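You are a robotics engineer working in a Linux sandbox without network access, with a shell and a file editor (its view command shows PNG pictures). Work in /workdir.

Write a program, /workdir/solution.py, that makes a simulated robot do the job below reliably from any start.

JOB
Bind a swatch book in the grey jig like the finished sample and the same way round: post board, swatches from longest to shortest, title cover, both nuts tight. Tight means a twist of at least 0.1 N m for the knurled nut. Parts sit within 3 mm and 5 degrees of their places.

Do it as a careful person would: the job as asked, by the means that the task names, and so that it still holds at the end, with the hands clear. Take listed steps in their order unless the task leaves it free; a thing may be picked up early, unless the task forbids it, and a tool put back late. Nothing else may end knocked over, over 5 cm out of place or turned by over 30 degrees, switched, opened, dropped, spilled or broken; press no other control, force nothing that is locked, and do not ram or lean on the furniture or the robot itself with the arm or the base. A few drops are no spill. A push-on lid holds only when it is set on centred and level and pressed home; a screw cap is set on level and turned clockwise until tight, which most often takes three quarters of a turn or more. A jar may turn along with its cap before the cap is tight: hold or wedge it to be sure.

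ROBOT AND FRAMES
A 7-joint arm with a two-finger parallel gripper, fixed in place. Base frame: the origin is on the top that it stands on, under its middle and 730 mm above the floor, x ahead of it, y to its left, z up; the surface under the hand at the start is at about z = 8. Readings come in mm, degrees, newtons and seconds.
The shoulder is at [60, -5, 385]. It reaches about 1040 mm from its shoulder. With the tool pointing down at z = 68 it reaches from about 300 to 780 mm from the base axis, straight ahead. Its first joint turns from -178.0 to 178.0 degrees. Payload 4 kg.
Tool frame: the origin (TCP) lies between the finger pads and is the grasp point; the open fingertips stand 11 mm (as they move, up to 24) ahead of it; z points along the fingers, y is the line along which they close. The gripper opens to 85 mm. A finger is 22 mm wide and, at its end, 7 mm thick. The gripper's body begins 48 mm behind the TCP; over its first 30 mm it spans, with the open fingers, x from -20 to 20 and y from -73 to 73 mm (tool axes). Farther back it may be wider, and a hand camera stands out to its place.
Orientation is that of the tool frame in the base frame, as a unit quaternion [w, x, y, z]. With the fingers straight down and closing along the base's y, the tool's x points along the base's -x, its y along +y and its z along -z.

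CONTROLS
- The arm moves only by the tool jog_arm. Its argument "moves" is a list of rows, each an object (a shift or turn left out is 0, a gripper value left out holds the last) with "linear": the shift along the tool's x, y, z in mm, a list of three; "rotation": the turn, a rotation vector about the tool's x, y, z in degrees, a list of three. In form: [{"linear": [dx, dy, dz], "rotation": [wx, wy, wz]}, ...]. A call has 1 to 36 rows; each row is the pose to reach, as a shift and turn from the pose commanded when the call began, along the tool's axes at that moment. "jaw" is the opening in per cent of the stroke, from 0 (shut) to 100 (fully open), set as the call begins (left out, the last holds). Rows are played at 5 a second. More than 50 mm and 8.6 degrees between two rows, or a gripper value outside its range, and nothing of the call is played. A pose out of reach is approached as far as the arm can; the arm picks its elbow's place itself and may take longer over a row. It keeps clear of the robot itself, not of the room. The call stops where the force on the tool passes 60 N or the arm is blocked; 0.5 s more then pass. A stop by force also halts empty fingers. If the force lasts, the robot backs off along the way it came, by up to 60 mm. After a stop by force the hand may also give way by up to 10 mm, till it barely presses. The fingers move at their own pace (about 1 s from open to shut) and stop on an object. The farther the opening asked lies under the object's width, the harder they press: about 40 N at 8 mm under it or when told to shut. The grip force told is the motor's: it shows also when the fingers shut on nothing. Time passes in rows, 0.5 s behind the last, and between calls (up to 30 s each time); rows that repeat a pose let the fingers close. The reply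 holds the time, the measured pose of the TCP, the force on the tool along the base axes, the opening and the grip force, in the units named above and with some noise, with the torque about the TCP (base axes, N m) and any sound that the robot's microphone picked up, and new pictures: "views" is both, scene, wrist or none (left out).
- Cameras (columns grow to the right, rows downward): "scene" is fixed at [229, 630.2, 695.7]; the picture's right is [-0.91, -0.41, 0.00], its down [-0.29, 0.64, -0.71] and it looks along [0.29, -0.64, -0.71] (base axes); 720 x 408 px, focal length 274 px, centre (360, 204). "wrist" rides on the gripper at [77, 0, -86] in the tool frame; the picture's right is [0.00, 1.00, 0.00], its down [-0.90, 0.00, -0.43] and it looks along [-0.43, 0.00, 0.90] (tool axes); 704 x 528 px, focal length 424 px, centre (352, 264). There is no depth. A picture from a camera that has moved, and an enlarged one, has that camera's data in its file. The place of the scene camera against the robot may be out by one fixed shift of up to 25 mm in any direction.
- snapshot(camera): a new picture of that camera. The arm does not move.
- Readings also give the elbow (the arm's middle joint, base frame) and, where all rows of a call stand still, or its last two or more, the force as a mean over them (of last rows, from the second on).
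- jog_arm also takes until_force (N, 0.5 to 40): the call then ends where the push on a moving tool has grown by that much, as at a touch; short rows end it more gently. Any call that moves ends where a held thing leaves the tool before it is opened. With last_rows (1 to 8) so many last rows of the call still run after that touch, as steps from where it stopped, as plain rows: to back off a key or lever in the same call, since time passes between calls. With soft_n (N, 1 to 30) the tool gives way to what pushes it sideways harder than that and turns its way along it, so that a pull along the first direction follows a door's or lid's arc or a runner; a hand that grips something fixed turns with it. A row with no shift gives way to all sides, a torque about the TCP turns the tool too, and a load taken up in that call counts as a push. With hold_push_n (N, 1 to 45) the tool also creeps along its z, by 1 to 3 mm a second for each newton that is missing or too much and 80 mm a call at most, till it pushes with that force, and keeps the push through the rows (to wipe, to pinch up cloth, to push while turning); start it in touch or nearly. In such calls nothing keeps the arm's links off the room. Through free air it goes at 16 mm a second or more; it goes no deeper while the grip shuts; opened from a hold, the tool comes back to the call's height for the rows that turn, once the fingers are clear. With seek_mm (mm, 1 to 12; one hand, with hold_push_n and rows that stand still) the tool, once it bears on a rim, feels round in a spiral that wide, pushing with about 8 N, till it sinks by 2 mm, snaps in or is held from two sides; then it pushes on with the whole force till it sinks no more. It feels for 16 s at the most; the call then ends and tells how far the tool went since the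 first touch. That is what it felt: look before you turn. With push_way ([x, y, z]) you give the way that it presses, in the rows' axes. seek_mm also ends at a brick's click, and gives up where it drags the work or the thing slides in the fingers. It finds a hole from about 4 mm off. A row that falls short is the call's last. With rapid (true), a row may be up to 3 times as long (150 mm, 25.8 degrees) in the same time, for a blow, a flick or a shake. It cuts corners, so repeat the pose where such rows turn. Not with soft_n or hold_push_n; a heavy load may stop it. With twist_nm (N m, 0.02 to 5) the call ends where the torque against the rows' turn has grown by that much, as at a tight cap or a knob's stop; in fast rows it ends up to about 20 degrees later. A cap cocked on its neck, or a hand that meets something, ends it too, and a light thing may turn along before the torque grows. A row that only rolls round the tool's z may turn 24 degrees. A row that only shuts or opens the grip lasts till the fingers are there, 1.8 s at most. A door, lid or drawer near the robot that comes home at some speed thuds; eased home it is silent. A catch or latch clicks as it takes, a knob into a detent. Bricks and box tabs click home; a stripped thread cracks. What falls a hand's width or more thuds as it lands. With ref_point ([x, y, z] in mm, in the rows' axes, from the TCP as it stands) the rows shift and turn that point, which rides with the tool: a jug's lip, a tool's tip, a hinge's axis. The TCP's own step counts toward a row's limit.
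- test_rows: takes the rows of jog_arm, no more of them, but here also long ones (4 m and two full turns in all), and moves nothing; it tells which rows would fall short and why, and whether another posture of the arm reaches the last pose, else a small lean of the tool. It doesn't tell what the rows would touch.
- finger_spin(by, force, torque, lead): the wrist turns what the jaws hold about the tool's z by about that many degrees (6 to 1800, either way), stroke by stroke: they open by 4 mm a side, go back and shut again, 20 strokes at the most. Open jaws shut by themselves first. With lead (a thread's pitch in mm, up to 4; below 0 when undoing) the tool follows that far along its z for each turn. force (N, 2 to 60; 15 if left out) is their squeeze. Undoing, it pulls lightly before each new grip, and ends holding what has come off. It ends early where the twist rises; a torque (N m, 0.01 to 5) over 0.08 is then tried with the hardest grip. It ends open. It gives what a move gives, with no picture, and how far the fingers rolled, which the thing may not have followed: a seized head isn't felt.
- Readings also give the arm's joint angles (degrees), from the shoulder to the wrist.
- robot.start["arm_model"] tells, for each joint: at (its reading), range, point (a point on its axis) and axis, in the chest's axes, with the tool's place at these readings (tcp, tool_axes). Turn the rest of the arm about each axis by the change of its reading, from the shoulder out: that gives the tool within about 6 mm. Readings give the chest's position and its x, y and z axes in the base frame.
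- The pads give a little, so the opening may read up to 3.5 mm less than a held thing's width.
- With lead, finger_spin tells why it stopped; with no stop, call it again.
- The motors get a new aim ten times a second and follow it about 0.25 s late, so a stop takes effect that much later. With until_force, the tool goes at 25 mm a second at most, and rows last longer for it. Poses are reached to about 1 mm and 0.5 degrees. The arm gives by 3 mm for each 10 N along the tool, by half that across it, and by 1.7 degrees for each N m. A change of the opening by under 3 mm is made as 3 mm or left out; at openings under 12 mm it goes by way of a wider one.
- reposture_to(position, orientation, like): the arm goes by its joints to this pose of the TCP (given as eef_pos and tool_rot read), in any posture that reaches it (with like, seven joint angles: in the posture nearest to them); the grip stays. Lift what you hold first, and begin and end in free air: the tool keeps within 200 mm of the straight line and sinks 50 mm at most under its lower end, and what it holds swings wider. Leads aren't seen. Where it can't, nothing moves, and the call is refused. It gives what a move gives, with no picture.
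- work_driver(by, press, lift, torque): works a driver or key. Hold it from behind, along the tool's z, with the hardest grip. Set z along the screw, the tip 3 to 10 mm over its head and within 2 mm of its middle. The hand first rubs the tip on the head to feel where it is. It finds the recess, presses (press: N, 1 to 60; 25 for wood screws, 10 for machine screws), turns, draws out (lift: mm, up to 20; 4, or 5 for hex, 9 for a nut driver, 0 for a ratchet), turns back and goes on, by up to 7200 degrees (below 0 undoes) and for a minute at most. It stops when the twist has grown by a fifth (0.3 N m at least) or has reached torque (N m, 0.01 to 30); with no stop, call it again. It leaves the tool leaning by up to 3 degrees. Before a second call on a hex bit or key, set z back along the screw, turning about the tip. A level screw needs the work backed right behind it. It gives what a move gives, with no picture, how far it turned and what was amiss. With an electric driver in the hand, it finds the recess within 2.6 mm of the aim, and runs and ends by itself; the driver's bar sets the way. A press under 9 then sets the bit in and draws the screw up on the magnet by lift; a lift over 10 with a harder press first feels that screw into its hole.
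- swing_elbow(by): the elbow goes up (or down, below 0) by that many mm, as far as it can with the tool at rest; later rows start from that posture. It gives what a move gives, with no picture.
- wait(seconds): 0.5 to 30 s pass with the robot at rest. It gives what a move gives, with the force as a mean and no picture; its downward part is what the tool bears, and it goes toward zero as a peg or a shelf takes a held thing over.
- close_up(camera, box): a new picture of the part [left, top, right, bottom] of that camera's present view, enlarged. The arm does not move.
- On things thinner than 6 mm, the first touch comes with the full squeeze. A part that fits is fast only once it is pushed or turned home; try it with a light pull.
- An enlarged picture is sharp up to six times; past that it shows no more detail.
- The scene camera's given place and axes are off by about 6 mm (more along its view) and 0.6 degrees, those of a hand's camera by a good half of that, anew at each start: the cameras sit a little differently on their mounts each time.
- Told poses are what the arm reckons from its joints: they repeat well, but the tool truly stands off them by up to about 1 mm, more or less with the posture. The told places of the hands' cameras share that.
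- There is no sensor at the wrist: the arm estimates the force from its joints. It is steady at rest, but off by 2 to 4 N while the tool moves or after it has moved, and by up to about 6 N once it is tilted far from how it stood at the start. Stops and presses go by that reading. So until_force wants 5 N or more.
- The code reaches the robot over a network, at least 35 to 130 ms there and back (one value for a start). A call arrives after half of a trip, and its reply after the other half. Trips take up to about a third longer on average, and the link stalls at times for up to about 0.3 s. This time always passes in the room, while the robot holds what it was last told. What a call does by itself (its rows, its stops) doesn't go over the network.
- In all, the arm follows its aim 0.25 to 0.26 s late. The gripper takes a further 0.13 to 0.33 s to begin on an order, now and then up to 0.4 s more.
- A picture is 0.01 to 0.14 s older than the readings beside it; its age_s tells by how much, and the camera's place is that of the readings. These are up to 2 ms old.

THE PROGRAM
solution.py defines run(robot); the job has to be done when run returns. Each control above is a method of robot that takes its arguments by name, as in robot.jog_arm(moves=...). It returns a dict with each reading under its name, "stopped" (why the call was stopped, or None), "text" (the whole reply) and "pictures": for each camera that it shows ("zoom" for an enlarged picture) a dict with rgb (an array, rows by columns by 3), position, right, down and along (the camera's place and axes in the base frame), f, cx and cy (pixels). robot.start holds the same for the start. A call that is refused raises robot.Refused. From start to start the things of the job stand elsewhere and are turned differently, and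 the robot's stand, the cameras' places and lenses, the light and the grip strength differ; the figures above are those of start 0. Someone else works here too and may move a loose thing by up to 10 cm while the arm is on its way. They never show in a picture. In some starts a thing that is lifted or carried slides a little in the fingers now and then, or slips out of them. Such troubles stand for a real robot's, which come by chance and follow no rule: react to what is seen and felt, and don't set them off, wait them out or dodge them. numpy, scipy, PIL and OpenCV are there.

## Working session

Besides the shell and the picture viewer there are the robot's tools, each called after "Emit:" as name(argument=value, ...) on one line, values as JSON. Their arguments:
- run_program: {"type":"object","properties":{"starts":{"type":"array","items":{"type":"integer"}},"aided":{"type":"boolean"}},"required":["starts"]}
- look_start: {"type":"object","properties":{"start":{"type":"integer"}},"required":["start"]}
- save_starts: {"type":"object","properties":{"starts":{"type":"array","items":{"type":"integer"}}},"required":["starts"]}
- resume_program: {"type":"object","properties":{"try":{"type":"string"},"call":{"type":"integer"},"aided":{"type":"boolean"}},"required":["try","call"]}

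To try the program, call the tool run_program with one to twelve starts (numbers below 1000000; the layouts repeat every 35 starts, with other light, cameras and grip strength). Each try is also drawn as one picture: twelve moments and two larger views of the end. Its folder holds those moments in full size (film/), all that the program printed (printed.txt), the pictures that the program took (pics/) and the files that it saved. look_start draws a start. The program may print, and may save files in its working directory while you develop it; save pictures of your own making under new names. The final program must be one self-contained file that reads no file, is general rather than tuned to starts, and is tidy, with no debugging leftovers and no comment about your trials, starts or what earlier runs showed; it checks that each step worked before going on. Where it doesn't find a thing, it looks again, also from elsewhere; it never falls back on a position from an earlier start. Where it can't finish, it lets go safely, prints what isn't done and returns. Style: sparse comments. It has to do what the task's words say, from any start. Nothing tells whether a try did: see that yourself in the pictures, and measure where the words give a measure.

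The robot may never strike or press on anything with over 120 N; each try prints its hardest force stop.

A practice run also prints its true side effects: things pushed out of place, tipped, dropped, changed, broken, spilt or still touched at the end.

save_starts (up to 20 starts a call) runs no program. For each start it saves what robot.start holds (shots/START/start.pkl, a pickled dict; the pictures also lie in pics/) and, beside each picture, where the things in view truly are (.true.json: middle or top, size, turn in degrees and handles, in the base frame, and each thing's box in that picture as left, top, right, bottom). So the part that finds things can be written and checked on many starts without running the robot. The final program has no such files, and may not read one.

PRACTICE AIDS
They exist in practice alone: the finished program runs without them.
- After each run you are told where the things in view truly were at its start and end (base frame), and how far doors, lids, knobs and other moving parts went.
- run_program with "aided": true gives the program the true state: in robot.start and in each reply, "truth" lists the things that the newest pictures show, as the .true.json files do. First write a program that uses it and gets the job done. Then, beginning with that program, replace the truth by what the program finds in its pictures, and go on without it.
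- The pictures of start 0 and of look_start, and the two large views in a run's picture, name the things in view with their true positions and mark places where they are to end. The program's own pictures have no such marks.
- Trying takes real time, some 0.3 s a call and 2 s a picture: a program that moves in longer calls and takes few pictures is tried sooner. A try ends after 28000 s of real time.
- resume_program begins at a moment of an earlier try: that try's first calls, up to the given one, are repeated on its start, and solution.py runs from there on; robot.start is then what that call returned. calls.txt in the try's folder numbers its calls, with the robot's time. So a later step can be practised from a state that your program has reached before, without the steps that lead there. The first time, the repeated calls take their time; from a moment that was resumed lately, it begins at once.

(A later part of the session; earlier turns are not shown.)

```bash
cd /workdir; wc -l src/*.py; cat build.py; cat src/a_head.py src/b_shapes.py
```

```text
  169 src/a_head.py
  157 src/b_shapes.py
  244 src/c_view.py
  225 src/d_find.py
  144 src/e_arm.py
  606 src/f_job.py
 1545 total
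import glob,sys,re
src=''.join(open(f).read() for f in sorted(glob.glob('/workdir/src/*.py')))
if 'final' in sys.argv:
    src=''.join(l for l in src.splitlines(True) if not l.rstrip().endswith('#D'))
else:
    for f in sys.argv[1:]: src+='\n'+open(f).read()
    src+='\n'+open('/workdir/dev/debug.py').read()
compile(src,'solution.py','exec')
open('/workdir/solution.py','w').write(src.rstrip()+'\n')
print(len(src.splitlines()),'lines')
"""Binds the swatch book: post board into the jig, swatches, title cover, two nuts.

Lengths are in mm and angles in degrees. A flat part's frame lies on its underside, midway
between its holes or posts, with x towards the bound end (the head).
"""
import cv2
import numpy as np
from numpy.linalg import inv, norm
from scipy.spatial.transform import Rotation

WIDTH = 54.0
HEAD = 47.0
PINS = np.array([[31.0, -15.0], [-31.0, -15.0]])
HOLE_R = 3.2
POST_R = 3.0
POST_TOP = 46.0
NUT_R = 9.68
NUT_H = 11.0
REST_TOP = 8.0
JIG_TOP = 8.0
SAMPLE_BASE = 25.0

# Length and thickness, in the order of binding.
PLATES = {
    "post board": (174.0, 3.0),
    "purple swatch": (164.0, 4.5),
    "blue swatch": (154.0, 4.5),
    "green swatch": (144.0, 4.5),
    "yellow swatch": (134.0, 4.5),
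    "orange swatch": (124.0, 4.5),
    "pink swatch": (114.0, 4.5),
    "red swatch": (104.0, 4.5),
    "title cover": (94.0, 3.0),
}
BOARD, *SWATCHES, COVER = PLATES
LEVEL = dict(zip(PLATES, np.cumsum([0.0] + [t for _, t in PLATES.values()])))
BOOK_TOP = LEVEL[COVER] + PLATES[COVER][1]
# Hue, its spread, and the least saturation that is left in full sun.
COLOURS = {
    "purple swatch": (-88, 25, 0.2),
    "blue swatch": (-143, 22, 0.25),
    "green swatch": (134, 28, 0.2),
    "yellow swatch": (65, 22, 0.0),
    "orange swatch": (45, 22, 0.12),
    "pink swatch": (-35, 30, 0.0),
    "red swatch": (-3, 15, 0.35),
}
UP = np.array([0.0, 0.0, 1.0])


class Trouble(Exception):
    """A step did not work."""


# ---------------------------------------------------------------- geometry

def turn(axis, degrees):
    return Rotation.from_euler(axis, degrees, degrees=True).as_matrix()


def frame(position=(0, 0, 0), rotation=None):
    T = np.eye(4)
    T[:3, 3] = position
    if rotation is not None:
        T[:3, :3] = rotation
    return T


def flat(x, y, z, yaw):
    return frame((x, y, z), turn("z", yaw))


def apply(T, points):
    return np.asarray(points, float) @ T[:3, :3].T + T[:3, 3]


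def nudged(T, step):
    """T shifted and turned (radians) along its own axes."""
    return T @ frame(step[:3], Rotation.from_rotvec(step[3:]).as_matrix())


def offset(A, B):
    """The step that takes A to B."""
    D = inv(A) @ B
    return np.r_[D[:3, 3], Rotation.from_matrix(D[:3, :3]).as_rotvec()]


def apart(A, B):
    step = offset(A, B)
    return norm(step[:3]), np.degrees(norm(step[3:]))


def yaw_of(T):
    return np.degrees(np.arctan2(T[1, 0], T[0, 0]))


def tilt_of(T):
    return np.degrees(np.arccos(min(1.0, abs(T[2, 2]))))


def wrap(degrees):
    return (degrees + 180.0) % 360.0 - 180.0


def unit(v):
    v = np.asarray(v, float)
    return v / (norm(v, axis=-1, keepdims=True) + 1e-12)


def grid(*axes):
    return np.stack(np.meshgrid(*axes, indexing="ij"), -1).reshape(-1, len(axes)).astype(float)


def ring(radius, count):
    a = np.arange(count) * 2 * np.pi / count
    return radius * np.c_[np.cos(a), np.sin(a), np.zeros(count)]


def tip_ahead(opening):
    """How far the fingertips stand ahead of the TCP."""
    return np.sqrt(57.0 ** 2 - (opening / 2 - 6) ** 2) - 33.0


def finger_boxes(opening):
    """Boxes in the tool frame that enclose the finger on the +y side."""
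    y, z = opening / 2, tip_ahead(opening)
    return [((-11, y, z - 38), (11, y + 7.5, z)),
            ((-11, y + 5, z - 38), (11, y + 16, z - 12)),
            ((-18, y + 2, z - 62), (18, y + 25, z - 38)),
            ((-19, y - 3, z - 85), (19, y + 30, z - 55)),
            ((-14, y + 20, z - 95), (14, y + 45, z - 48)),
            ((-14, y + 20, z - 100), (14, 85, z - 62))]


def hand_points(opening):
    """Points on the lower side of the fingers, the gripper's body and the camera."""
    boxes = [(low, high, 4.0) for low, high in finger_boxes(opening)[:2]]
    boxes += [(low, high, 8.0) for low, high in finger_boxes(opening)[2:4]]
    boxes += [((-20, 0, -78), (20, opening / 2 + 30, -48), 8.0), ((-62, 0, -130), (45, 45, -80), 14.0),
              ((60, 0, -125), (105, 20, -82), 14.0)]
    points = np.vstack([grid(*[np.linspace(a, b, int((b - a) / step) + 2) for a, b in zip(low[:2], high[:2])],
                             np.linspace(high[2] - 3 * step, high[2], 3)) for low, high, step in boxes])
    return np.vstack([points, points * (1, -1, 1)])


def clearance(points, solids):
    """The least distance from the points to the boxes, each given as (frame, low, high)."""
    least = 1e3
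    for T, low, high in solids:
        local = apply(inv(T), points)
        gap = np.maximum(np.asarray(low) - local, local - high)
        least = min(least, (norm(np.maximum(gap, 0), axis=1) + np.minimum(gap.max(1), 0)).min())
    return least


def hidden(eye, points, solids):
    """Which points lie behind one of the boxes."""
    out = np.zeros(len(points), bool)
    for T, low, high in solids:
        back = inv(T)
        start = apply(back, points)
        way = apply(back, eye) - start
        way[abs(way) < 1e-9] = 1e-9
        a, b = (np.asarray(low) - start) / way, (np.asarray(high) - start) / way
        enter, leave = np.minimum(a, b).max(1), np.maximum(a, b).min(1)
        out |= (leave > enter) & (leave > 0) & (enter < 1)
    return out


# ---------------------------------------------------------------- shapes

class Shape:
    """A rigid thing's edges: sample points, each with its tangent and its two faces.

    A face is given as its normal times its extent away from the edge.
    """

    def __init__(self):
        self.rows = np.zeros((0, 12))
        self.tags = np.zeros(0, "U8")
        self.rods = []
        self.boxes = []

    def add(self, tag, *columns):
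        rows = np.hstack(np.broadcast_arrays(*[np.asarray(c, float) for c in columns]))
        self.rows = np.vstack([self.rows, rows])
        self.tags = np.r_[self.tags, [tag] * len(rows)]

    def line(self, tag, a, b, face, other, step=3.0, inset=2.5):
        a, b = np.array(a, float), np.array(b, float)
        length = norm(b - a)
        t = np.linspace(inset, length - inset, max(2, int(length / step))) / length
        self.add(tag, a + t[:, None] * (b - a), unit(b - a), face, other)

    def circle(self, tag, centre, radius, count, face, other):
        """Faces are given as (outward, upward) parts."""
        out = ring(1.0, count)
        self.add(tag, np.asarray(centre) + radius * out, np.cross(UP, out),
                 face[0] * out + face[1] * UP, other[0] * out + other[1] * UP)

    def slab(self, x0, x1, half, z0, z1, tag=None):
        sides = [("head", (x1, -half), (x1, half), (1, 0, 0), 2.0),
                 ("tail", (x0, -half), (x0, half), (-1, 0, 0), 2.0),
                 ("left", (x0, half), (x1, half), (0, 1, 0), 3.0),
                 ("right", (x0, -half), (x1, -half), (0, -1, 0), 3.0)]
        for name, a, b, out, step in sides:
            for z, face in ((z1, 40 * UP), (z0, -40 * UP)):
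                self.line(tag or name, (*a, z), (*b, z), face, (z1 - z0) * np.array(out), step)
        self.boxes.append(((x0 + 0.3, 0.3 - half, z0 + 0.3), (x1 - 0.3, half - 0.3, z1 - 0.3)))

    def posts(self, foot):
        for x, y in PINS:
            self.rods.append(((x, y), POST_R, foot + 2, POST_TOP - 2.5))
            self.circle("post", (x, y, POST_TOP - 1.8), POST_R, 24, (0.43, 0.25), (0.5, 0))
            self.circle("post", (x, y, POST_TOP), 2.0, 16, (0, 4), (0.43, 0.25))

    def solids(self, T):
        return [(T, low, high) for low, high in self.boxes]

    def rod_solids(self, T, margin=1.0):
        return [(T, (x - r - margin, y - r - margin, z0 - 2), (x + r + margin, y + r + margin, z1 + 3))
                for (x, y), r, z0, z1 in self.rods]

    def seen_from(self, eye, focal):
        """Points, tangents, weights and tags of the edges that show from eye."""
        points, tangents = self.rows[:, :3], self.rows[:, 3:6]
        ray = eye - points
        scale = focal / (ray ** 2).sum(1)
        widths = np.c_[(ray * self.rows[:, 6:9]).sum(1), (ray * self.rows[:, 9:]).sum(1)] * scale[:, None]
        narrow, wide = widths.min(1), widths.max(1)
        # An edge is blurred by the next one where the face between them is a few pixels wide.
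        weight = np.where(narrow <= 0, np.where(wide > 2.5, 1.0, 0.4) * (wide > 0), 0.5 * (narrow > 3.0))
        tags = self.tags
        behind = hidden(eye, points, self.rod_solids(np.eye(4)))
        weight[behind & (tags != "post") & (tags != "rim") & (tags != "hole")] = 0
        for centre, radius, z0, z1 in self.rods:
            way = eye[:2] - centre
            if norm(way) < 2 * radius:
                continue
            count = int(min(14, (z1 - z0) * norm(way) * focal / norm(eye - (*centre, z1)) ** 2 / 2))
            for side in (1, -1):
                angle = np.arctan2(way[1], way[0]) + side * np.arccos(radius / norm(way))
                foot = np.asarray(centre) + radius * np.array([np.cos(angle), np.sin(angle)])
                points = np.vstack([points, np.c_[np.tile(foot, (count, 1)), np.linspace(z0, z1, count)]])
                tangents = np.vstack([tangents, np.tile(UP, (count, 1))])
                weight = np.r_[weight, np.ones(count)]
                tags = np.r_[tags, np.full(count, "post")]
        keep = weight > 0
        keep[keep] = ~hidden(eye, points[keep], self.solids(np.eye(4)))
        return points[keep], tangents[keep], weight[keep], tags[keep]


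def plate_shape(name):
    length, thickness = PLATES[name]
    shape = Shape()
    shape.slab(HEAD - length, HEAD, WIDTH / 2, 0, thickness)
    if name == BOARD:
        shape.posts(thickness)
    else:
        for x, y in PINS:
            shape.circle("hole", (x, y, thickness), HOLE_R, 16, (0, 10), (0, -1))
    return shape


def book_shape(top):
    """The book as far as it is stacked, up to and including the plate named."""
    shape = Shape()
    for name, (length, thickness) in PLATES.items():
        shape.slab(HEAD - length, HEAD, WIDTH / 2, LEVEL[name], LEVEL[name] + thickness,
                   None if name == top else "below")
        if name == top:
            shape.posts(LEVEL[name] + thickness)
            return shape


def nut_shape():
    shape = Shape()
    shape.circle("rim", (0, 0, NUT_H), NUT_R, 48, (0, 6), (NUT_H, 0))
    shape.circle("rim", (0, 0, 0), NUT_R, 48, (0, -6), (NUT_H, 0))
    shape.circle("hole", (0, 0, NUT_H), HOLE_R, 32, (0, 6), (0, -1))
    shape.rods.append(((0, 0), NUT_R + 0.2, 1.0, NUT_H - 1))
    return shape


def jig_shape():
    """The jig's frame lies on the table under its middle."""
    shape = Shape()
    shape.slab(-98, 98, 39.3, 0, JIG_TOP, "plate")
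    stops = [(flat(0, 0, 0, yaw), 87.2, 20.0) for yaw in (0, 180)]
    stops += [(flat(x, 0, 0, yaw), 27.3, 9.0) for x in (-75.8, 75.8) for yaw in (90, -90)]
    for T, inner, half in stops:
        section = np.array([(inner, JIG_TOP), (inner, 10.6), (inner + 3.2, 14.8),
                            (inner + 8.4, 14.8), (inner + 8.4, JIG_TOP)])
        sides = np.diff(section, axis=0)
        faces = np.c_[-sides[:, 1], np.zeros(4), sides[:, 0]]
        stop = Shape()
        for k in (1, 2, 3):
            x, z = section[k]
            stop.line("stop", (x, -half, z), (x, half, z), faces[k - 1], faces[k], 2.0, 1.0)
        for y in (-half, half):
            for k in (1, 2):
                a, b = section[k], section[k + 1]
                stop.line("stop", (a[0], y, a[1]), (b[0], y, b[1]), 18 * unit(faces[k]),
                          (0, 6 * np.sign(y), 0), 1.5, 1.0)
        shape.add("stop", apply(T, stop.rows[:, :3]),
                  *[stop.rows[:, k:k + 3] @ T[:3, :3].T for k in (3, 6, 9)])
        corners = apply(T, [(inner + 3.5, 0.3 - half, JIG_TOP), (inner + 8.1, half - 0.3, 14.5)])
        shape.boxes.append((corners.min(0), corners.max(0)))
    return shape


SHAPES = {name: plate_shape(name) for name in PLATES}
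BOOKS = {name: book_shape(name) for name in PLATES}
NUT = nut_shape()
JIG = jig_shape()
BOARD_IN_JIG = frame((PLATES[BOARD][0] / 2 - HEAD, 0, JIG_TOP))


def sample_solids(T):
    """The sample's frame is that of its post board."""
    return [(T, (-143, -45, -SAMPLE_BASE), (63, 45, 1)),
            (T, (-130, -30, 0), (50, 30, 22)),
            (T, (-92, -30, 0), (50, 30, BOOK_TOP + 1)),
            (T, (-44, -28, 0), (44, -2, BOOK_TOP + NUT_H + 2))]
```

```bash
cd /workdir; cat src/c_view.py src/d_find.py
```

```text
# ---------------------------------------------------------------- pictures and edge fitting

def camera_frame(picture):
    u, _, vt = np.linalg.svd(np.column_stack([picture[k] for k in ("right", "down", "along")]))
    return frame(picture["position"], u @ vt)


class Camera:
    """Where the hand's camera sits: as told in the tool frame, and the correction to that."""

    def __init__(self, told):
        self.told = told
        self.correction = np.eye(4)
        self.calibrated = False


class View:
    def __init__(self, picture, opening, camera):
        self.camera = camera
        self.opening = opening
        self.told = camera_frame(picture)
        self.focal = float(picture["f"])
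        self.centre = np.array([picture["cx"], picture["cy"]]) - 0.5
        self.rgb = np.asarray(picture["rgb"], np.float32)[..., :3]
        r, g, b = np.moveaxis(self.rgb, 2, 0)
        self.signal = np.dstack([(r + g + b) / 3, r - g, (r + g) / 2 - b])
        smooth = cv2.blur(self.signal, (1, 3))
        self.noise = max(0.8, float(np.median(norm(np.diff(smooth[::3], axis=1), axis=2))))
        self.mask_fingers()
        self.colours = self.measure_colours()

    @property
    def pose(self):
        return self.told @ self.camera.correction

    @property
    def tool(self):
        return self.told @ inv(self.camera.told)

    @property
    def eye(self):
        return self.pose[:3, 3]

    def project(self, points):
        local = apply(inv(self.pose), points)
        depth = np.maximum(local[..., 2:], 1e-3)
        return local[..., :2] / depth * self.focal + self.centre

    def silhouette(self, solids, margin=0.0):
        covered = np.zeros(self.rgb.shape[:2], np.uint8)
        for T, low, high in solids:
            corners = apply(T, grid(*zip(np.array(low) - margin, np.array(high) + margin)))
            if apply(inv(self.pose), corners)[:, 2].min() > 1:
                hull = cv2.convexHull(np.clip(self.project(corners), -3e4, 3e4).astype(np.int32))
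                cv2.fillConvexPoly(covered, hull, 1)
        return covered

    def clear_of(self, solids):
        return ((self.room > 1) & (self.silhouette(solids) == 0)).astype(np.float32)

    def mask_fingers(self):
        fingers = [(self.tool @ flat(0, 0, 0, yaw), *box) for box in finger_boxes(self.opening) for yaw in (0, 180)]
        blocked = self.silhouette(fingers, 1.0 if self.camera.calibrated else 5.0)
        blocked[:2] = blocked[-2:] = blocked[:, :2] = blocked[:, -2:] = 1
        self.room = cv2.distanceTransform(1 - blocked, cv2.DIST_L2, 3)

    def sample(self, image, pixels, smooth=cv2.INTER_LINEAR):
        pixels = np.clip(pixels, -100, 5000).astype(np.float32)
        shape = pixels.shape[:-1]
        if pixels.size == 0:
            return np.zeros(shape + image.shape[2:], np.float32)
        if pixels.ndim != 3:
            pixels = pixels.reshape(1, -1, 2)
        return cv2.remap(image, pixels, None, smooth).reshape(shape + image.shape[2:])

    def shows(self, points, solids=(), margin=1.0):
        return (self.sample(self.room, self.project(points)) > margin) & ~hidden(self.eye, points, solids)

    def measure_colours(self):
        """Hue, saturation and brightness, measured against the table's grey."""
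        pixels = self.rgb[::4, ::4][self.room[::4, ::4] > 0]
        high, mean = pixels.max(1), pixels.mean(1) + 1
        grey = (high - pixels.min(1) < 0.25 * mean) & (high < 250)
        white, level = np.ones(3), 200.0
        if grey.sum() > 50:
            grey &= mean >= np.median(mean[grey])
            white, level = np.median(pixels[grey] / mean[grey, None], 0), np.median(mean[grey])
        c = cv2.GaussianBlur(self.rgb, (0, 0), 0.7) / white.astype(np.float32)
        high = c.max(2) + 1e-3
        hue = np.degrees(np.arctan2(0.866 * (c[..., 1] - c[..., 2]), c[..., 0] - c[..., 1:].mean(2)))
        return hue, (high - c.min(2)) / high, high / np.float32(level)


def ramp(x, low, high):
    return np.clip((x - low) / (high - low), 0, 1).astype(np.float32)


def likeness(colours, name):
    """How well each pixel's colour suits the thing named, from 0 to 1."""
    hue, saturation, value = colours
    if name in (BOARD, COVER):
        return ramp(value, 0.95, 0.7) * ramp(saturation, 0.45, 0.3)
    if name == "jig":
        return ramp(saturation, 0.2, 0.1) * ramp(value, 0.35, 0.5)
    if name in ("brass", "wood"):
        least = 0.3 if name == "brass" else 0.15
        return ramp(abs(wrap(hue - 42)), 30, 18) * ramp(saturation, least, least + 0.12)
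    centre, spread, least = COLOURS[name]
    match = ramp(abs(wrap(hue - centre)), spread + 12, spread - 5)
    if least:
        return match * ramp(saturation, 0.6 * least, 1.2 * least)
    if name == "pink swatch":
        match *= ramp(saturation, 0.5, 0.35)
    pale = ramp(saturation, 0.12, 0.06)
    return np.maximum(match * (1 - pale), 0.8 * pale * ramp(value, 0.8, 0.95))


class Edges:
    """The picture's edges near where a shape at T would have its own."""

    def __init__(self, view, shape, T, reach, solids=()):
        local, tangents, weight, tags = shape.seen_from(apply(inv(T), view.eye), view.focal)
        points = apply(T, local)
        keep = view.shows(points, solids, 2.5)
        local, points, self.weight, self.tags = local[keep], points[keep], weight[keep], tags[keep]
        self.view, self.local = view, local
        self.pixels = view.project(points)
        along = unit(view.project(points + 0.1 * tangents[keep] @ T[:3, :3].T) - self.pixels)
        self.normals = along[:, ::-1] * (-1, 1)
        steps = np.arange(-reach - 1.5, reach + 1.51, 0.5)
        line = self.pixels[:, None] + steps[:, None] * self.normals[:, None]
        profile = sum(view.sample(view.signal, line + k * along[:, None], cv2.INTER_CUBIC)
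                      for k in (-1, 0, 1)) / 3
        slope = norm(profile[:, 2:] - profile[:, :-2], axis=2)
        a, b, c = slope[:, :-2], slope[:, 1:-1], slope[:, 2:]
        peak = (b >= a) & (b > c) & (view.sample(view.room, line[:, 2:-2]) > 1.5)
        shift = steps[2:-2] + 0.25 * np.clip((a - c) / np.minimum(a - 2 * b + c, -1e-6), -1, 1)
        strength = peak * b ** 2 / (b ** 2 + (3.5 * view.noise) ** 2)
        strength *= (b / (b.max(1, initial=0, keepdims=True) + 1e-6)) ** 0.5
        best = np.argsort(-strength, axis=1)[:, :4]
        self.shift = np.take_along_axis(shift, best, 1)
        self.strength = np.take_along_axis(strength, best, 1)

    def misses(self, T):
        moved = self.view.project(apply(T, self.local)) - self.pixels
        return self.shift - (moved * self.normals).sum(1)[:, None]

    def equations(self, T, spread):
        """Weights, wanted pixel shifts, and their slopes for steps of the thing and of the camera."""
        misses = self.misses(T)
        pull = self.strength * np.exp(-0.5 * (misses / spread) ** 2)
        total = pull.sum(1)
        wanted = (pull * misses).sum(1) / (total + 1e-9)
        relative = inv(self.view.pose) @ T
        seen = apply(relative, self.local)
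        depth = seen[:, 2:]
        slope = np.c_[self.normals, -(self.normals * seen[:, :2]).sum(1, keepdims=True) / depth]
        slope *= self.view.focal / depth
        own = slope @ relative[:3, :3]
        weight = self.weight * total / (total + 0.15) / (0.5 + spread ** 2)
        return (weight, wanted, np.c_[own, np.cross(self.local, own)],
                -np.c_[slope, np.cross(seen, slope)])

    def support(self, T, within):
        return (self.strength * (abs(self.misses(T)) < within)).max(1, initial=0)


def firmness(shift, angle):
    """Prior weights from the standard deviations of shifts (mm) and turns (degrees)."""
    return 1 / np.r_[np.broadcast_to(shift, 3), np.radians(np.broadcast_to(angle, 3))] ** 2


def spreads(first):
    return np.geomspace(first, 0.6, max(2, int(np.ceil(np.log(first / 0.6) / np.log(1.6))) + 1))


class Fit:
    """The pose at which a shape's edges best agree with the views, starting from guess."""

    def __init__(self, shape, guess, views, prior, error=3.0, solids=(), anchor=None):
        anchor = guess if anchor is None else anchor
        T = guess
        scales = [v.focal / max(norm(v.eye - T[:3, 3]), 50) for v in views]
        for spread in spreads(max(0.8, error * max(scales))):
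            own = [max(0.6, spread * s / max(scales)) for s in scales]
            edges = [Edges(v, shape, T, 2 * s + 0.5, solids) for v, s in zip(views, own)]
            for _ in range(4):
                matrix, vector = np.diag(prior), prior * offset(T, anchor)
                for e, s in zip(edges, own):
                    weight, wanted, slopes, _ = e.equations(T, s)
                    matrix += slopes.T @ (slopes * weight[:, None])
                    vector += slopes.T @ (weight * wanted)
                T = nudged(T, np.linalg.solve(matrix, vector))
        self.pose = T
        self.hits = np.concatenate([e.support(T, max(0.9, 0.3 * s)) for e, s in zip(edges, scales)])
        self.tags = np.concatenate([e.tags for e in edges])
        self.weight = np.concatenate([e.weight for e in edges])

    def count(self, *tags):
        return int(np.isin(self.tags, tags).sum()) if tags else len(self.tags)

    def score(self, *tags):
        """The share of the edges named (or of all) that the pictures bear out."""
        weight = self.weight * (np.isin(self.tags, tags) if tags else 1)
        return float((weight * self.hits).sum() / (weight.sum() + 2))


def calibrate(camera, sightings, solids):
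    """Adjusts the camera's correction so that the sightings (name, view, pose) of resting plates agree.

    Returns the share of their edges that then fit.
    """
    views = list(dict.fromkeys(view for _, view, _ in sightings))
    poses = {name: flat(*T[:2, 3], REST_TOP, yaw_of(T)) for name, _, T in sightings}
    names, anchors, told = list(poses), dict(poses), [v.told for v in views]
    prior = np.concatenate([firmness((4, 4, 5), 0.5)] + [firmness((30, 30, 0.25), (0.3, 0.15, 20))] * len(names)
                           + [firmness(0.15, 0.03)] * len(views))
    edges = [Edges(view, SHAPES[name], T, 1.5, solids) for name, view, T in sightings]
    for spread in [*spreads(25.0), 0.6]:
        if spread < 1:
            edges = [Edges(view, SHAPES[name], poses[name], 2 * spread + 0.5, solids) for name, view, _ in sightings]
        for _ in range(3):
            back = [offset(camera.correction, np.eye(4))] + [offset(poses[n], anchors[n]) for n in names]
            back += [offset(v.told, T) for v, T in zip(views, told)]
            matrix, vector = np.diag(prior), prior * np.concatenate(back)
            for (name, view, _), e in zip(sightings, edges):
                weight, wanted, own, eye = e.equations(poses[name], spread)
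                slopes = np.c_[eye, own, eye]
                blocks = (0, 1 + names.index(name), 1 + len(names) + views.index(view))
                index = np.concatenate([np.arange(6 * k, 6 * k + 6) for k in blocks])
                matrix[np.ix_(index, index)] += slopes.T @ (slopes * weight[:, None])
                vector[index] += slopes.T @ (weight * wanted)
            steps = np.linalg.solve(matrix, vector).reshape(-1, 6)
            camera.correction = nudged(camera.correction, steps[0])
            for name, step in zip(names, steps[1:]):
                poses[name] = nudged(poses[name], step)
            for view, step in zip(views, steps[1 + len(names):]):
                view.told = nudged(view.told, step)
    agreement = np.concatenate([e.support(poses[s[0]], 0.9) for s, e in zip(sightings, edges)]).mean()
    for view, T in zip(views, told):
        view.told = T
    return float(agreement)


# ---------------------------------------------------------------- finding things

FAIR = 0.45
GOOD = 0.7


class Plan:
    """A view laid out flat in square cells at the level z, to try a pattern at every place."""

    def __init__(self, view, centre, radius, z, cell, border, solids=()):
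        self.view, self.cell, self.z = view, cell, z
        self.border = int(border / cell) + 2
        coarse = grid(*[c + np.linspace(-radius, radius, 41) for c in centre[:2]], [z])
        coarse = coarse[view.shows(coarse) & (norm(coarse - view.eye, axis=1) < 3 * (view.eye[2] - z))]
        coarse = coarse if len(coarse) else np.array([centre])
        margin = self.border * cell + radius / 20
        axes = [np.arange(low - margin, high + margin + cell, cell)
                for low, high in zip(coarse.min(0)[:2], coarse.max(0)[:2])]
        self.places = grid(*axes, [0]).reshape(len(axes[0]), len(axes[1]), 3)
        self.blur = max(0.3, 0.35 * cell * view.focal / norm(view.eye - (*centre[:2], z)) - 0.2)
        self.shown = self.lay(view.clear_of(solids), z) > 0.99

    def lay(self, image, z):
        return self.view.sample(cv2.GaussianBlur(image, (0, 0), self.blur), self.view.project(self.places + z * UP))

    def layer(self, image, z=None, unseen=0.45):
        return np.where(self.shown, self.lay(image, self.z if z is None else z), np.float32(unseen))

    def edge_layers(self):
        """Evidence of an edge for each of twelve directions of its normal."""
        signal = self.lay(self.view.signal, self.z)
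        dx, dy = (cv2.Sobel(signal, cv2.CV_32F, *order, scale=0.25) for order in ((0, 1), (1, 0)))
        xx, yy, xy = (dx * dx).sum(2), (dy * dy).sum(2), (dx * dy).sum(2)
        power = xx + yy + 1e-3
        strength = power / (power + max(9.0, 3 * self.view.noise) ** 2)
        strength *= (power / cv2.dilate(power, np.ones((3, 3)))) ** 0.15
        sound = cv2.erode(self.shown.astype(np.uint8), np.ones((3, 3))) > 0
        layers = []
        for angle in np.radians(np.arange(12) * 15.0):
            c, s = float(np.cos(angle)), float(np.sin(angle))
            share = (c * c * xx + s * s * yy + 2 * c * s * xy) / power
            layers.append(np.where(sound, strength * share ** 6, np.float32(0.4)))
        return layers

    def at(self, layer, point=(0, 0)):
        i, j = (self.border + int(round(p / self.cell)) for p in point[:2])
        rows, columns = np.array(layer.shape[:2]) - 2 * self.border
        return layer[i:i + rows, j:j + columns]

    def mean(self, layer, points):
        return sum(self.at(layer, p) for p in points) / np.float32(len(points))

    def best(self, score_at, yaws, count, least, spacing=12.0):
        """The best places as (x, y, yaw, score)."""
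        top = chosen = None
        for yaw in yaws:
            score = score_at(yaw)
            if top is None:
                top, chosen = score, np.full(score.shape, float(yaw))
            else:
                chosen[score > top] = yaw
                top = np.maximum(top, score)
        places, found = self.at(self.places)[..., :2], []
        while len(found) < count and top.max() > least:
            index = np.unravel_index(top.argmax(), top.shape)
            found.append((*places[index], chosen[index], float(top[index])))
            top[norm(places - places[index], axis=2) < spacing] = 0
        return found


def outlines(view, name, size, centre, radius, z, solids, slack=0):
    """Places where the view shows a rectangle of that size in the named thing's colour."""
    half = np.array(size) / 2
    plan = Plan(view, centre, radius, z, 2.0, norm(half), solids)
    edges = [cv2.dilate(layer, np.ones((1 + 2 * slack,) * 2)) for layer in plan.edge_layers()]
    colour = plan.layer(cv2.blur(likeness(view.colours, name), (3, 3)))
    sides = [(grid([s * half[0]], np.linspace(-0.85, 0.85, 7) * half[1], [0]), 0) for s in (1, -1)]
    sides += [(grid(np.linspace(-0.92, 0.92, 11) * half[0], [s * half[1]], [0]), 90) for s in (1, -1)]
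    inside = grid(np.linspace(-0.85, 0.85, 6) * half[0], np.linspace(-0.75, 0.75, 3) * half[1], [0])

    def score_at(yaw):
        R = turn("z", yaw).T
        score = plan.mean(colour, inside @ R) ** 2
        for points, normal in sides:
            score *= 0.1 + plan.mean(edges[int(round((yaw + normal) / 15)) % 12], points @ R)
        return score

    return plan.best(score_at, np.arange(0, 180, 3), 4, 0.012)


def share(views, name, points, solids=()):
    """How well the colour at these points suits the thing named."""
    values = [v.sample(likeness(v.colours, name), v.project(points))[v.shows(points, solids)] for v in views]
    return float(np.concatenate(values).sum() / (sum(map(len, values)) + 1))


# How far a fitted pose may stray, as firmness of its shifts and turns.
LYING = firmness((20, 20, 1.5), (0.5, 0.3, 10))
ASKEW = firmness((20, 20, 6.0), (8, 5, 10))
GRIPPED = firmness((3, 0.3, 0.8), (0.2, 1.0, 0.3))
SLID = firmness((20, 2, 6), (4, 15, 4))


class PlateFit(Fit):
    def __init__(self, name, guess, views, prior, error, solids=()):
        super().__init__(SHAPES[name], guess, views, prior, error, solids)
        length, thickness = PLATES[name]
        self.quality = 0.0
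        if min(self.count("left", "right"), self.count("head", "tail"), self.count("hole", "post")) >= 10:
            sides = [self.score(tag) if self.count(tag) > 8 else 0.45 for tag in ("head", "tail", "left", "right")]
            face = grid(np.linspace(HEAD - length + 5, HEAD - 5, 12), [-24, -21, -9, 24], [thickness])
            colour = share(views, name, apply(self.pose, face), solids)
            self.quality = np.prod(np.array(sides) + 0.05) ** 0.25 * np.sqrt((self.score("hole", "post") + 0.05) * colour)
        if self.quality > 0.3: note("plate", name, show(self.pose), round(self.quality, 2), [round(self.score(t), 2) for t in ("head", "tail", "left", "right", "hole", "post")], round(colour, 2))  #D


def refit_plate(name, guess, view, firm, loose, solids=()):
    """Fits a plate near guess, and lets it stray farther only where that fits clearly better."""
    best = PlateFit(name, guess, [view], firm, 1.5, solids)
    for error in (2.0, 5.0, 9.0):
        if best.quality < 0.8:
            fit = PlateFit(name, guess, [view], loose, error, solids)
            best = fit if fit.quality > best.quality + 0.06 else best
    return best


def find_plate(name, views, centre, radius, solids, askew=False, z=REST_TOP):
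    """The best fit of a plate, sought in the first view and fitted to all, or None."""
    length, thickness = PLATES[name]
    middle = frame((length / 2 - HEAD, 0, 0))
    about = inv(middle) @ flat(0, 0, 0, 180) @ middle
    rivals = [other for other in SWATCHES if abs(PLATES[other][0] - length) == 10]
    prior = ASKEW if askew else LYING
    best = None
    for x, y, yaw, _ in outlines(views[0], name, (length, WIDTH), centre, radius, z + thickness, solids, 2 * askew):
        T = Fit(SHAPES[name], flat(x, y, z, yaw) @ middle, views, prior, 5.0 if askew else 2.5, solids).pose
        for guess in (T, T @ about):
            fit = PlateFit(name, guess, views, prior, 2.0, solids)
            if fit.quality > (best.quality if best else FAIR) and all(
                    PlateFit(other, fit.pose, views, prior, 2.0, solids).quality < fit.quality for other in rivals):
                best = fit
        if best and best.quality > GOOD:
            break
    return best


def fit_jig(guess, views, solids, error):
    return Fit(JIG, guess, views, firmness((20, 20, 0.7), (0.15, 0.1, 10)), error, solids,
               flat(*guess[:2, 3], 0, yaw_of(guess)))


def find_jig(views, centre, radius, solids):
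    best, pose = 0.55, None
    for x, y, yaw, _ in outlines(views[0], "jig", (196, 79), centre, radius, JIG_TOP, solids):
        fit = fit_jig(flat(x, y, 0, yaw), views, solids, 3.0)
        quality = np.sqrt(fit.score("plate") * fit.score("stop")) * (fit.count("stop") > 100)
        note("jig", show(fit.pose), round(_, 3), round(fit.score("plate"), 2), round(fit.score("stop"), 2))  #D
        if quality > best:
            best, pose = quality, fit.pose
    return pose


def find_sample(views, centre, radius):
    """Finds the sample by the row of coloured swatch ends behind its cover."""
    view = views[0]
    plan = Plan(view, centre, radius, SAMPLE_BASE + 20, 2.5, 125)
    stripes = []
    for name in (*SWATCHES, COVER):
        length, thickness = PLATES[name]
        along = [-40, -15, 15, 40] if name == COVER else [HEAD - length + 3, HEAD - length + 7]
        layer = plan.layer(likeness(view.colours, name), SAMPLE_BASE + LEVEL[name] + thickness, 0.3)
        stripes.append((layer, grid(along, [-21, 0, 21], [0])))

    def score_at(yaw):
        R = turn("z", yaw).T
        return np.prod([0.15 + plan.mean(layer, points @ R) for layer, points in stripes], 0) ** (1 / len(stripes))

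    for x, y, yaw, _ in plan.best(score_at, np.arange(0, 360, 6), 1, 0.55):
        fit = Fit(BOOKS[COVER], flat(x, y, SAMPLE_BASE, yaw), views, firmness((8, 8, 1), (0.2, 0.2, 6)), 4.0)
        note("sample", show(fit.pose), round(_, 2), round(fit.score(), 2))  #D
        return fit.pose
    return None


class NutFit(Fit):
    def __init__(self, guess, views, prior, error, solids=()):
        super().__init__(NUT, guess, views, prior, error, solids)
        self.quality = 0.0
        if self.count("hole") >= 12 and self.count("rim") >= 16:
            brass = share(views, "brass", apply(self.pose, ring(6.5, 16) + NUT_H * UP), solids)
            self.quality = np.sqrt(self.score("rim") * self.score("hole")) * (0.85 + 0.15 * brass)
        note("nut", show(self.pose), round(self.quality, 2), round(self.score("rim"), 2), round(self.score("hole"), 2))  #D


def refit_nut(guess, view, firm, loose, solids=()):
    best = NutFit(guess, [view], firm, 1.5, solids)
    for error in (1.5, 3.0, 5.0):
        if best.quality < 0.85:
            fit = NutFit(guess, [view], loose, error, solids)
            best = fit if fit.quality > best.quality + 0.06 else best
    return best


def find_nuts(views, centre, radius, solids, z=0.0):
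    """The poses of nuts that lie flat at the level z, the surest first."""
    view = views[0]
    plan = Plan(view, centre, radius, z + NUT_H, 1.0, 16, solids)
    edges = plan.edge_layers()
    light = plan.layer(view.colours[2], unseen=0.0)
    brass = plan.layer(cv2.dilate(likeness(view.colours, "brass"), np.ones((3, 3))), unseen=0.0)

    def round_edge(size):
        return sum(plan.at(edges[k % 12], p) for k, p in enumerate(ring(size, 24))) / 24

    def score_at(_):
        face = plan.mean(light, ring(6.5, 12))
        darker = ramp((face - plan.mean(light, ring(1.2, 4))) / (face + 0.02), 0.0, 0.3)
        tint = np.maximum(plan.mean(brass, ring(6.5, 12)), 0.7 * ramp(face, 0.85, 1.0))
        return round_edge(NUT_R) * round_edge(HOLE_R + 0.3) ** 0.5 * darker ** 0.5 * tint

    fits = [NutFit(frame((x, y, z)), views, firmness((20, 20, 0.7), 0.1), 1.5, solids)
            for x, y, _, _ in plan.best(score_at, [0], 6, 0.2)]
    return [fit.pose for fit in fits if fit.quality > 0.55]
```

```bash
cd /workdir; cat src/e_arm.py; cat dev/debug.py; cat dev/lv.sh
```

```text
# ---------------------------------------------------------------- the arm

STROKE = 85.2
PITCH = 1.0
WRIST = 309.5
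ELBOW_UP = np.array([0.0, 25.0, 0.0, 90.0, 0.0, 60.0, 0.0])


def down(yaw, pitch=0.0):
    """Fingers down and leaning out by pitch, with the camera on the side that yaw points to."""
    return turn("z", yaw) @ turn("y", -pitch) @ np.diag([1.0, -1.0, -1.0])


def heading(T):
    """The yaw of a tool pose, as down() takes it."""
    return np.degrees(np.arctan2(T[0, 1], -T[1, 1]))


def raised(T, by):
    return frame(by * UP) @ T


def backed(T, by):
    return T @ frame(-by * UP)


def between(A, B, t):
    return nudged(A, t * offset(A, B))


class Arm:
    def __init__(self, robot):
        self.robot = robot
        self.read(robot.start)
        self.aim = self.pose
        self.shoulder = np.array(robot.start["chest position"]) + robot.start["arm_model"]["point"][1]
        self.mounts = [inv(self.pose) @ camera_frame(robot.start["pictures"]["wrist"])]
        self.camera = Camera(self.mounts[0])

    def read(self, reply):
        w, x, y, z = reply["tool_rot"]
        self.pose = frame(reply["eef_pos"], Rotation.from_quat([x, y, z, w]).as_matrix())
        self.reply = reply
        self.opening = float(reply["width"])
        self.force = np.array(reply.get("mean force") or reply["force"], float)
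        self.joints = np.array(reply["joint angles"], float)

    def bearing(self, point):
        return np.degrees(np.arctan2(point[1] - self.shoulder[1], point[0] - self.shoulder[0]))

    def roll_of(self, T):
        return wrap(heading(T) - self.bearing(T[:3, 3]))

    def strain(self, *poses):
        """Zero where the arm is at ease, and over one where it may fall short."""
        worst = 0.0
        for T in poses:
            wrist = backed(T, WRIST)[:3, 3] - self.shoulder
            outward = wrist[:2] @ unit(T[:2, 3] - self.shoulder[:2])
            worst = max(worst, (275 - outward) / 22, (norm(wrist) - 685) / 32, (abs(self.roll_of(T)) - 110) / 40)
        return worst

    def play(self, poses, **options):
        rows = [offset(self.aim, T) for T in poses]
        self.read(self.robot.jog_arm(
            moves=[{"linear": r[:3].tolist(), "rotation": np.degrees(r[3:]).tolist()} for r in rows], **options))
        if not self.reply["stopped"]:
            self.aim = poses[-1]
            return True
        # The aim stays on the rows' line, however far the arm gives.
        line = [between(A, B, t) for A, B in zip([self.aim] + poses, poses) for t in np.linspace(0, 1, 9)]
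        self.aim = min(line, key=lambda T: norm(offset(T, self.pose) * (1, 1, 1, 50, 50, 50)))
        if apart(self.aim, self.pose)[0] > 3:
            self.aim = self.pose
        return False

    def rows_to(self, goals, step, swing=7.0):
        legs = list(goals)
        # A long roll has to go the way that the last joint allows.
        roll = self.joints[6] + wrap(self.roll_of(self.aim) - self.joints[6])
        needed = self.roll_of(legs[0]) - roll
        if abs(needed) > 120:
            legs = [frame((1 - t) * self.aim[:3, 3] + t * legs[0][:3, 3], turn("z", t * needed) @ self.aim[:3, :3])
                    for t in (1 / 3, 2 / 3)] + legs
        poses = [self.aim]
        for leg in legs:
            start = poses[-1]
            shift, angle = apart(start, leg)
            count = int(max(1, np.ceil(shift / step), np.ceil(angle / swing)))
            poses += [between(start, leg, (k + 1) / count) for k in range(count)]
        return poses[1:]

    def move(self, *goals, step=40.0, swing=7.0, hold=0, opening=None, free=True, **options):
        """Goes through the goals on straight lines, and checks that it got there."""
        poses = self.rows_to(goals, step, swing)
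        poses += poses[-1:] * hold
        jaw = {} if opening is None else {"jaw": float(np.clip(100 * opening / STROKE, 0, 100))}
        while poses:
            count = next((k for k, T in enumerate(poses) if k == 36 or apart(self.aim, T)[1] > 150), len(poses))
            now, poses = poses[:count], poses[count:]
            if not self.play(now, **jaw, **({} if poses else options)):
                raise Trouble(f"the arm stopped: {self.reply['stopped']}")
            shift, angle = apart(self.aim, self.pose)
            if shift > 8 or angle > 4:
                self.aim = self.pose
                raise Trouble("the arm fell short")
        if free and (shift > 2.0 or angle > 1.2):
            self.aim = self.pose

    def feel(self, goal, force=6.0, step=2.0, **options):
        """Goes slowly towards goal; tells whether it touched something on the way."""
        poses = self.rows_to([goal], max(step, apart(self.aim, goal)[0] / 35))
        return not self.play(poses, until_force=force, **options)

    def holds(self):
        return self.reply["gripper_force"] > 4 and self.opening > 2.5

    def rise(self, height):
        if self.aim[2, 3] < height - 1:
            self.move(raised(self.aim, height - self.aim[2, 3]), step=30)

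    def spin(self, by, torque):
        self.read(self.robot.finger_spin(by=by, force=15, torque=torque, lead=np.sign(by) * PITCH))
        self.aim = self.pose

    def grip(self, opening):
        rows = int(abs(opening - self.opening) / 14) + 3
        self.move(self.aim, hold=rows, opening=opening, free=False)

    def look(self, *goals, **options):
        self.move(*(goals or [self.aim]), hold=3, views="wrist", **options)
        picture = self.reply["pictures"]["wrist"]
        if not self.camera.calibrated:
            self.mounts.append(inv(self.pose) @ camera_frame(picture))
            self.camera.told = nudged(self.mounts[0], np.median([offset(self.mounts[0], T) for T in self.mounts], 0))
        return View(picture, self.opening, self.camera)

    def reposture(self, T):
        x, y, z, w = Rotation.from_matrix(T[:3, :3]).as_quat().tolist()
        like = ELBOW_UP + (self.bearing(T[:3, 3]), 0, 0, 0, 0, 0, self.roll_of(T))
        self.read(self.robot.reposture_to(position=T[:3, 3].tolist(), orientation=[w, x, y, z], like=like.tolist()))
        self.aim = T if apart(T, self.pose)[0] < 2 else self.pose


import time as _time, pickle as _pickle
np.set_printoptions(suppress=True, linewidth=200, precision=2)
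_OUT = open("log.txt", "w"); _PICS = []; _T0 = _time.time(); _N = [0]
def show(T): return None if T is None else np.r_[T[:3, 3], Rotation.from_matrix(T[:3, :3]).as_euler('xyz', degrees=True)]
def note(*a): print("   ", *a, file=_OUT, flush=True)
def say(*a): print("##", *a, file=_OUT, flush=True)
def keep(tag, obj): _PICS.append((tag, obj))
class Proxy:
    def __init__(s, robot): s._r = robot; s.start = robot.start; s.Refused = robot.Refused
    def __getattr__(s, name):
        f = getattr(s._r, name)
        def call(**kw):
            r = f(**kw); _N[0] += 1
            opt = {k: (len(v) if k == 'moves' else (round(v, 1) if isinstance(v, float) else v)) for k, v in kw.items() if k not in ('position', 'orientation', 'like')}
            if 'eef_pos' in r:
                print(_N[0], name, opt, 't', r['t'], r['eef_pos'], 'F', r['force'], 'M', r['ft_torque'], 'w', r['width'], r['gripper_force'], 'q', [round(q) for q in r['joint angles']], r['stopped'] or '', file=_OUT, flush=True)
                known = ('t', 'eef_pos', 'tool_rot', 'force', 'mean force', 'ft_torque', 'width', 'gripper_force', 'joint angles', 'elbow', 'chest position', 'chest axes', "joints allow a turn about the tool's z of")
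                extra = [l for l in r['text'].splitlines() if l.split(':')[0] not in known]
                if extra: print('      TEXT', ' | '.join(extra)[:600], file=_OUT, flush=True)
            else: print(_N[0], name, opt, r['text'][:600], file=_OUT, flush=True)
            if r.get('pictures'):
                q = dict(r); q['pictures'] = {c: {k: (cv2.imencode('.png', v)[1] if k == 'rgb' else v) for k, v in p.items()} for c, p in r['pictures'].items()}
                _PICS.append((_N[0], q))
                for t in r.get('truth', []) if isinstance(r.get('truth'), list) else []:
                    key = (t['name'], tuple(t.get('size', ()))); val = (t['centre'], t.get('yaw'), t.get('tilt'), t.get('foot_top_z'))
                    if val not in _SEEN.setdefault(key, []):
                        _SEEN[key] = _SEEN[key][-1 if 'nut' in key[0] else 99:] + [val]; print('      TRUTH', key, val, file=_OUT, flush=True)
            return r
        return call
_SEEN = {}
_run = run
def run(robot):
    import traceback
    try: _run(Proxy(robot))
    except BaseException:
        traceback.print_exc(file=_OUT); print(traceback.format_exc()[-600:])
    finally:
        say('real', round(_time.time() - _T0)); _pickle.dump(_PICS, open('pics.pkl', 'wb'))
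#!/bin/bash
# lv.sh run from_pattern before after
f=/workdir/runs/$1/log.txt
grep -v "^    plate\|^    nut\|^    jig\|^    sample\|TEXT stopped\|TRUTH ('\(slat\|second\|finished\)" $f | sed -e "s/jog_arm {'moves': /jog {/; s/ M \[[^]]*\]//; s/'views': 'wrist'/V/; s/; the commanded pose.*//; s/the force on the tool changed by as much as was asked/force/" | grep -m${5:-1} -B$3 -A$4 -- "$2" | cut -c1-190
```

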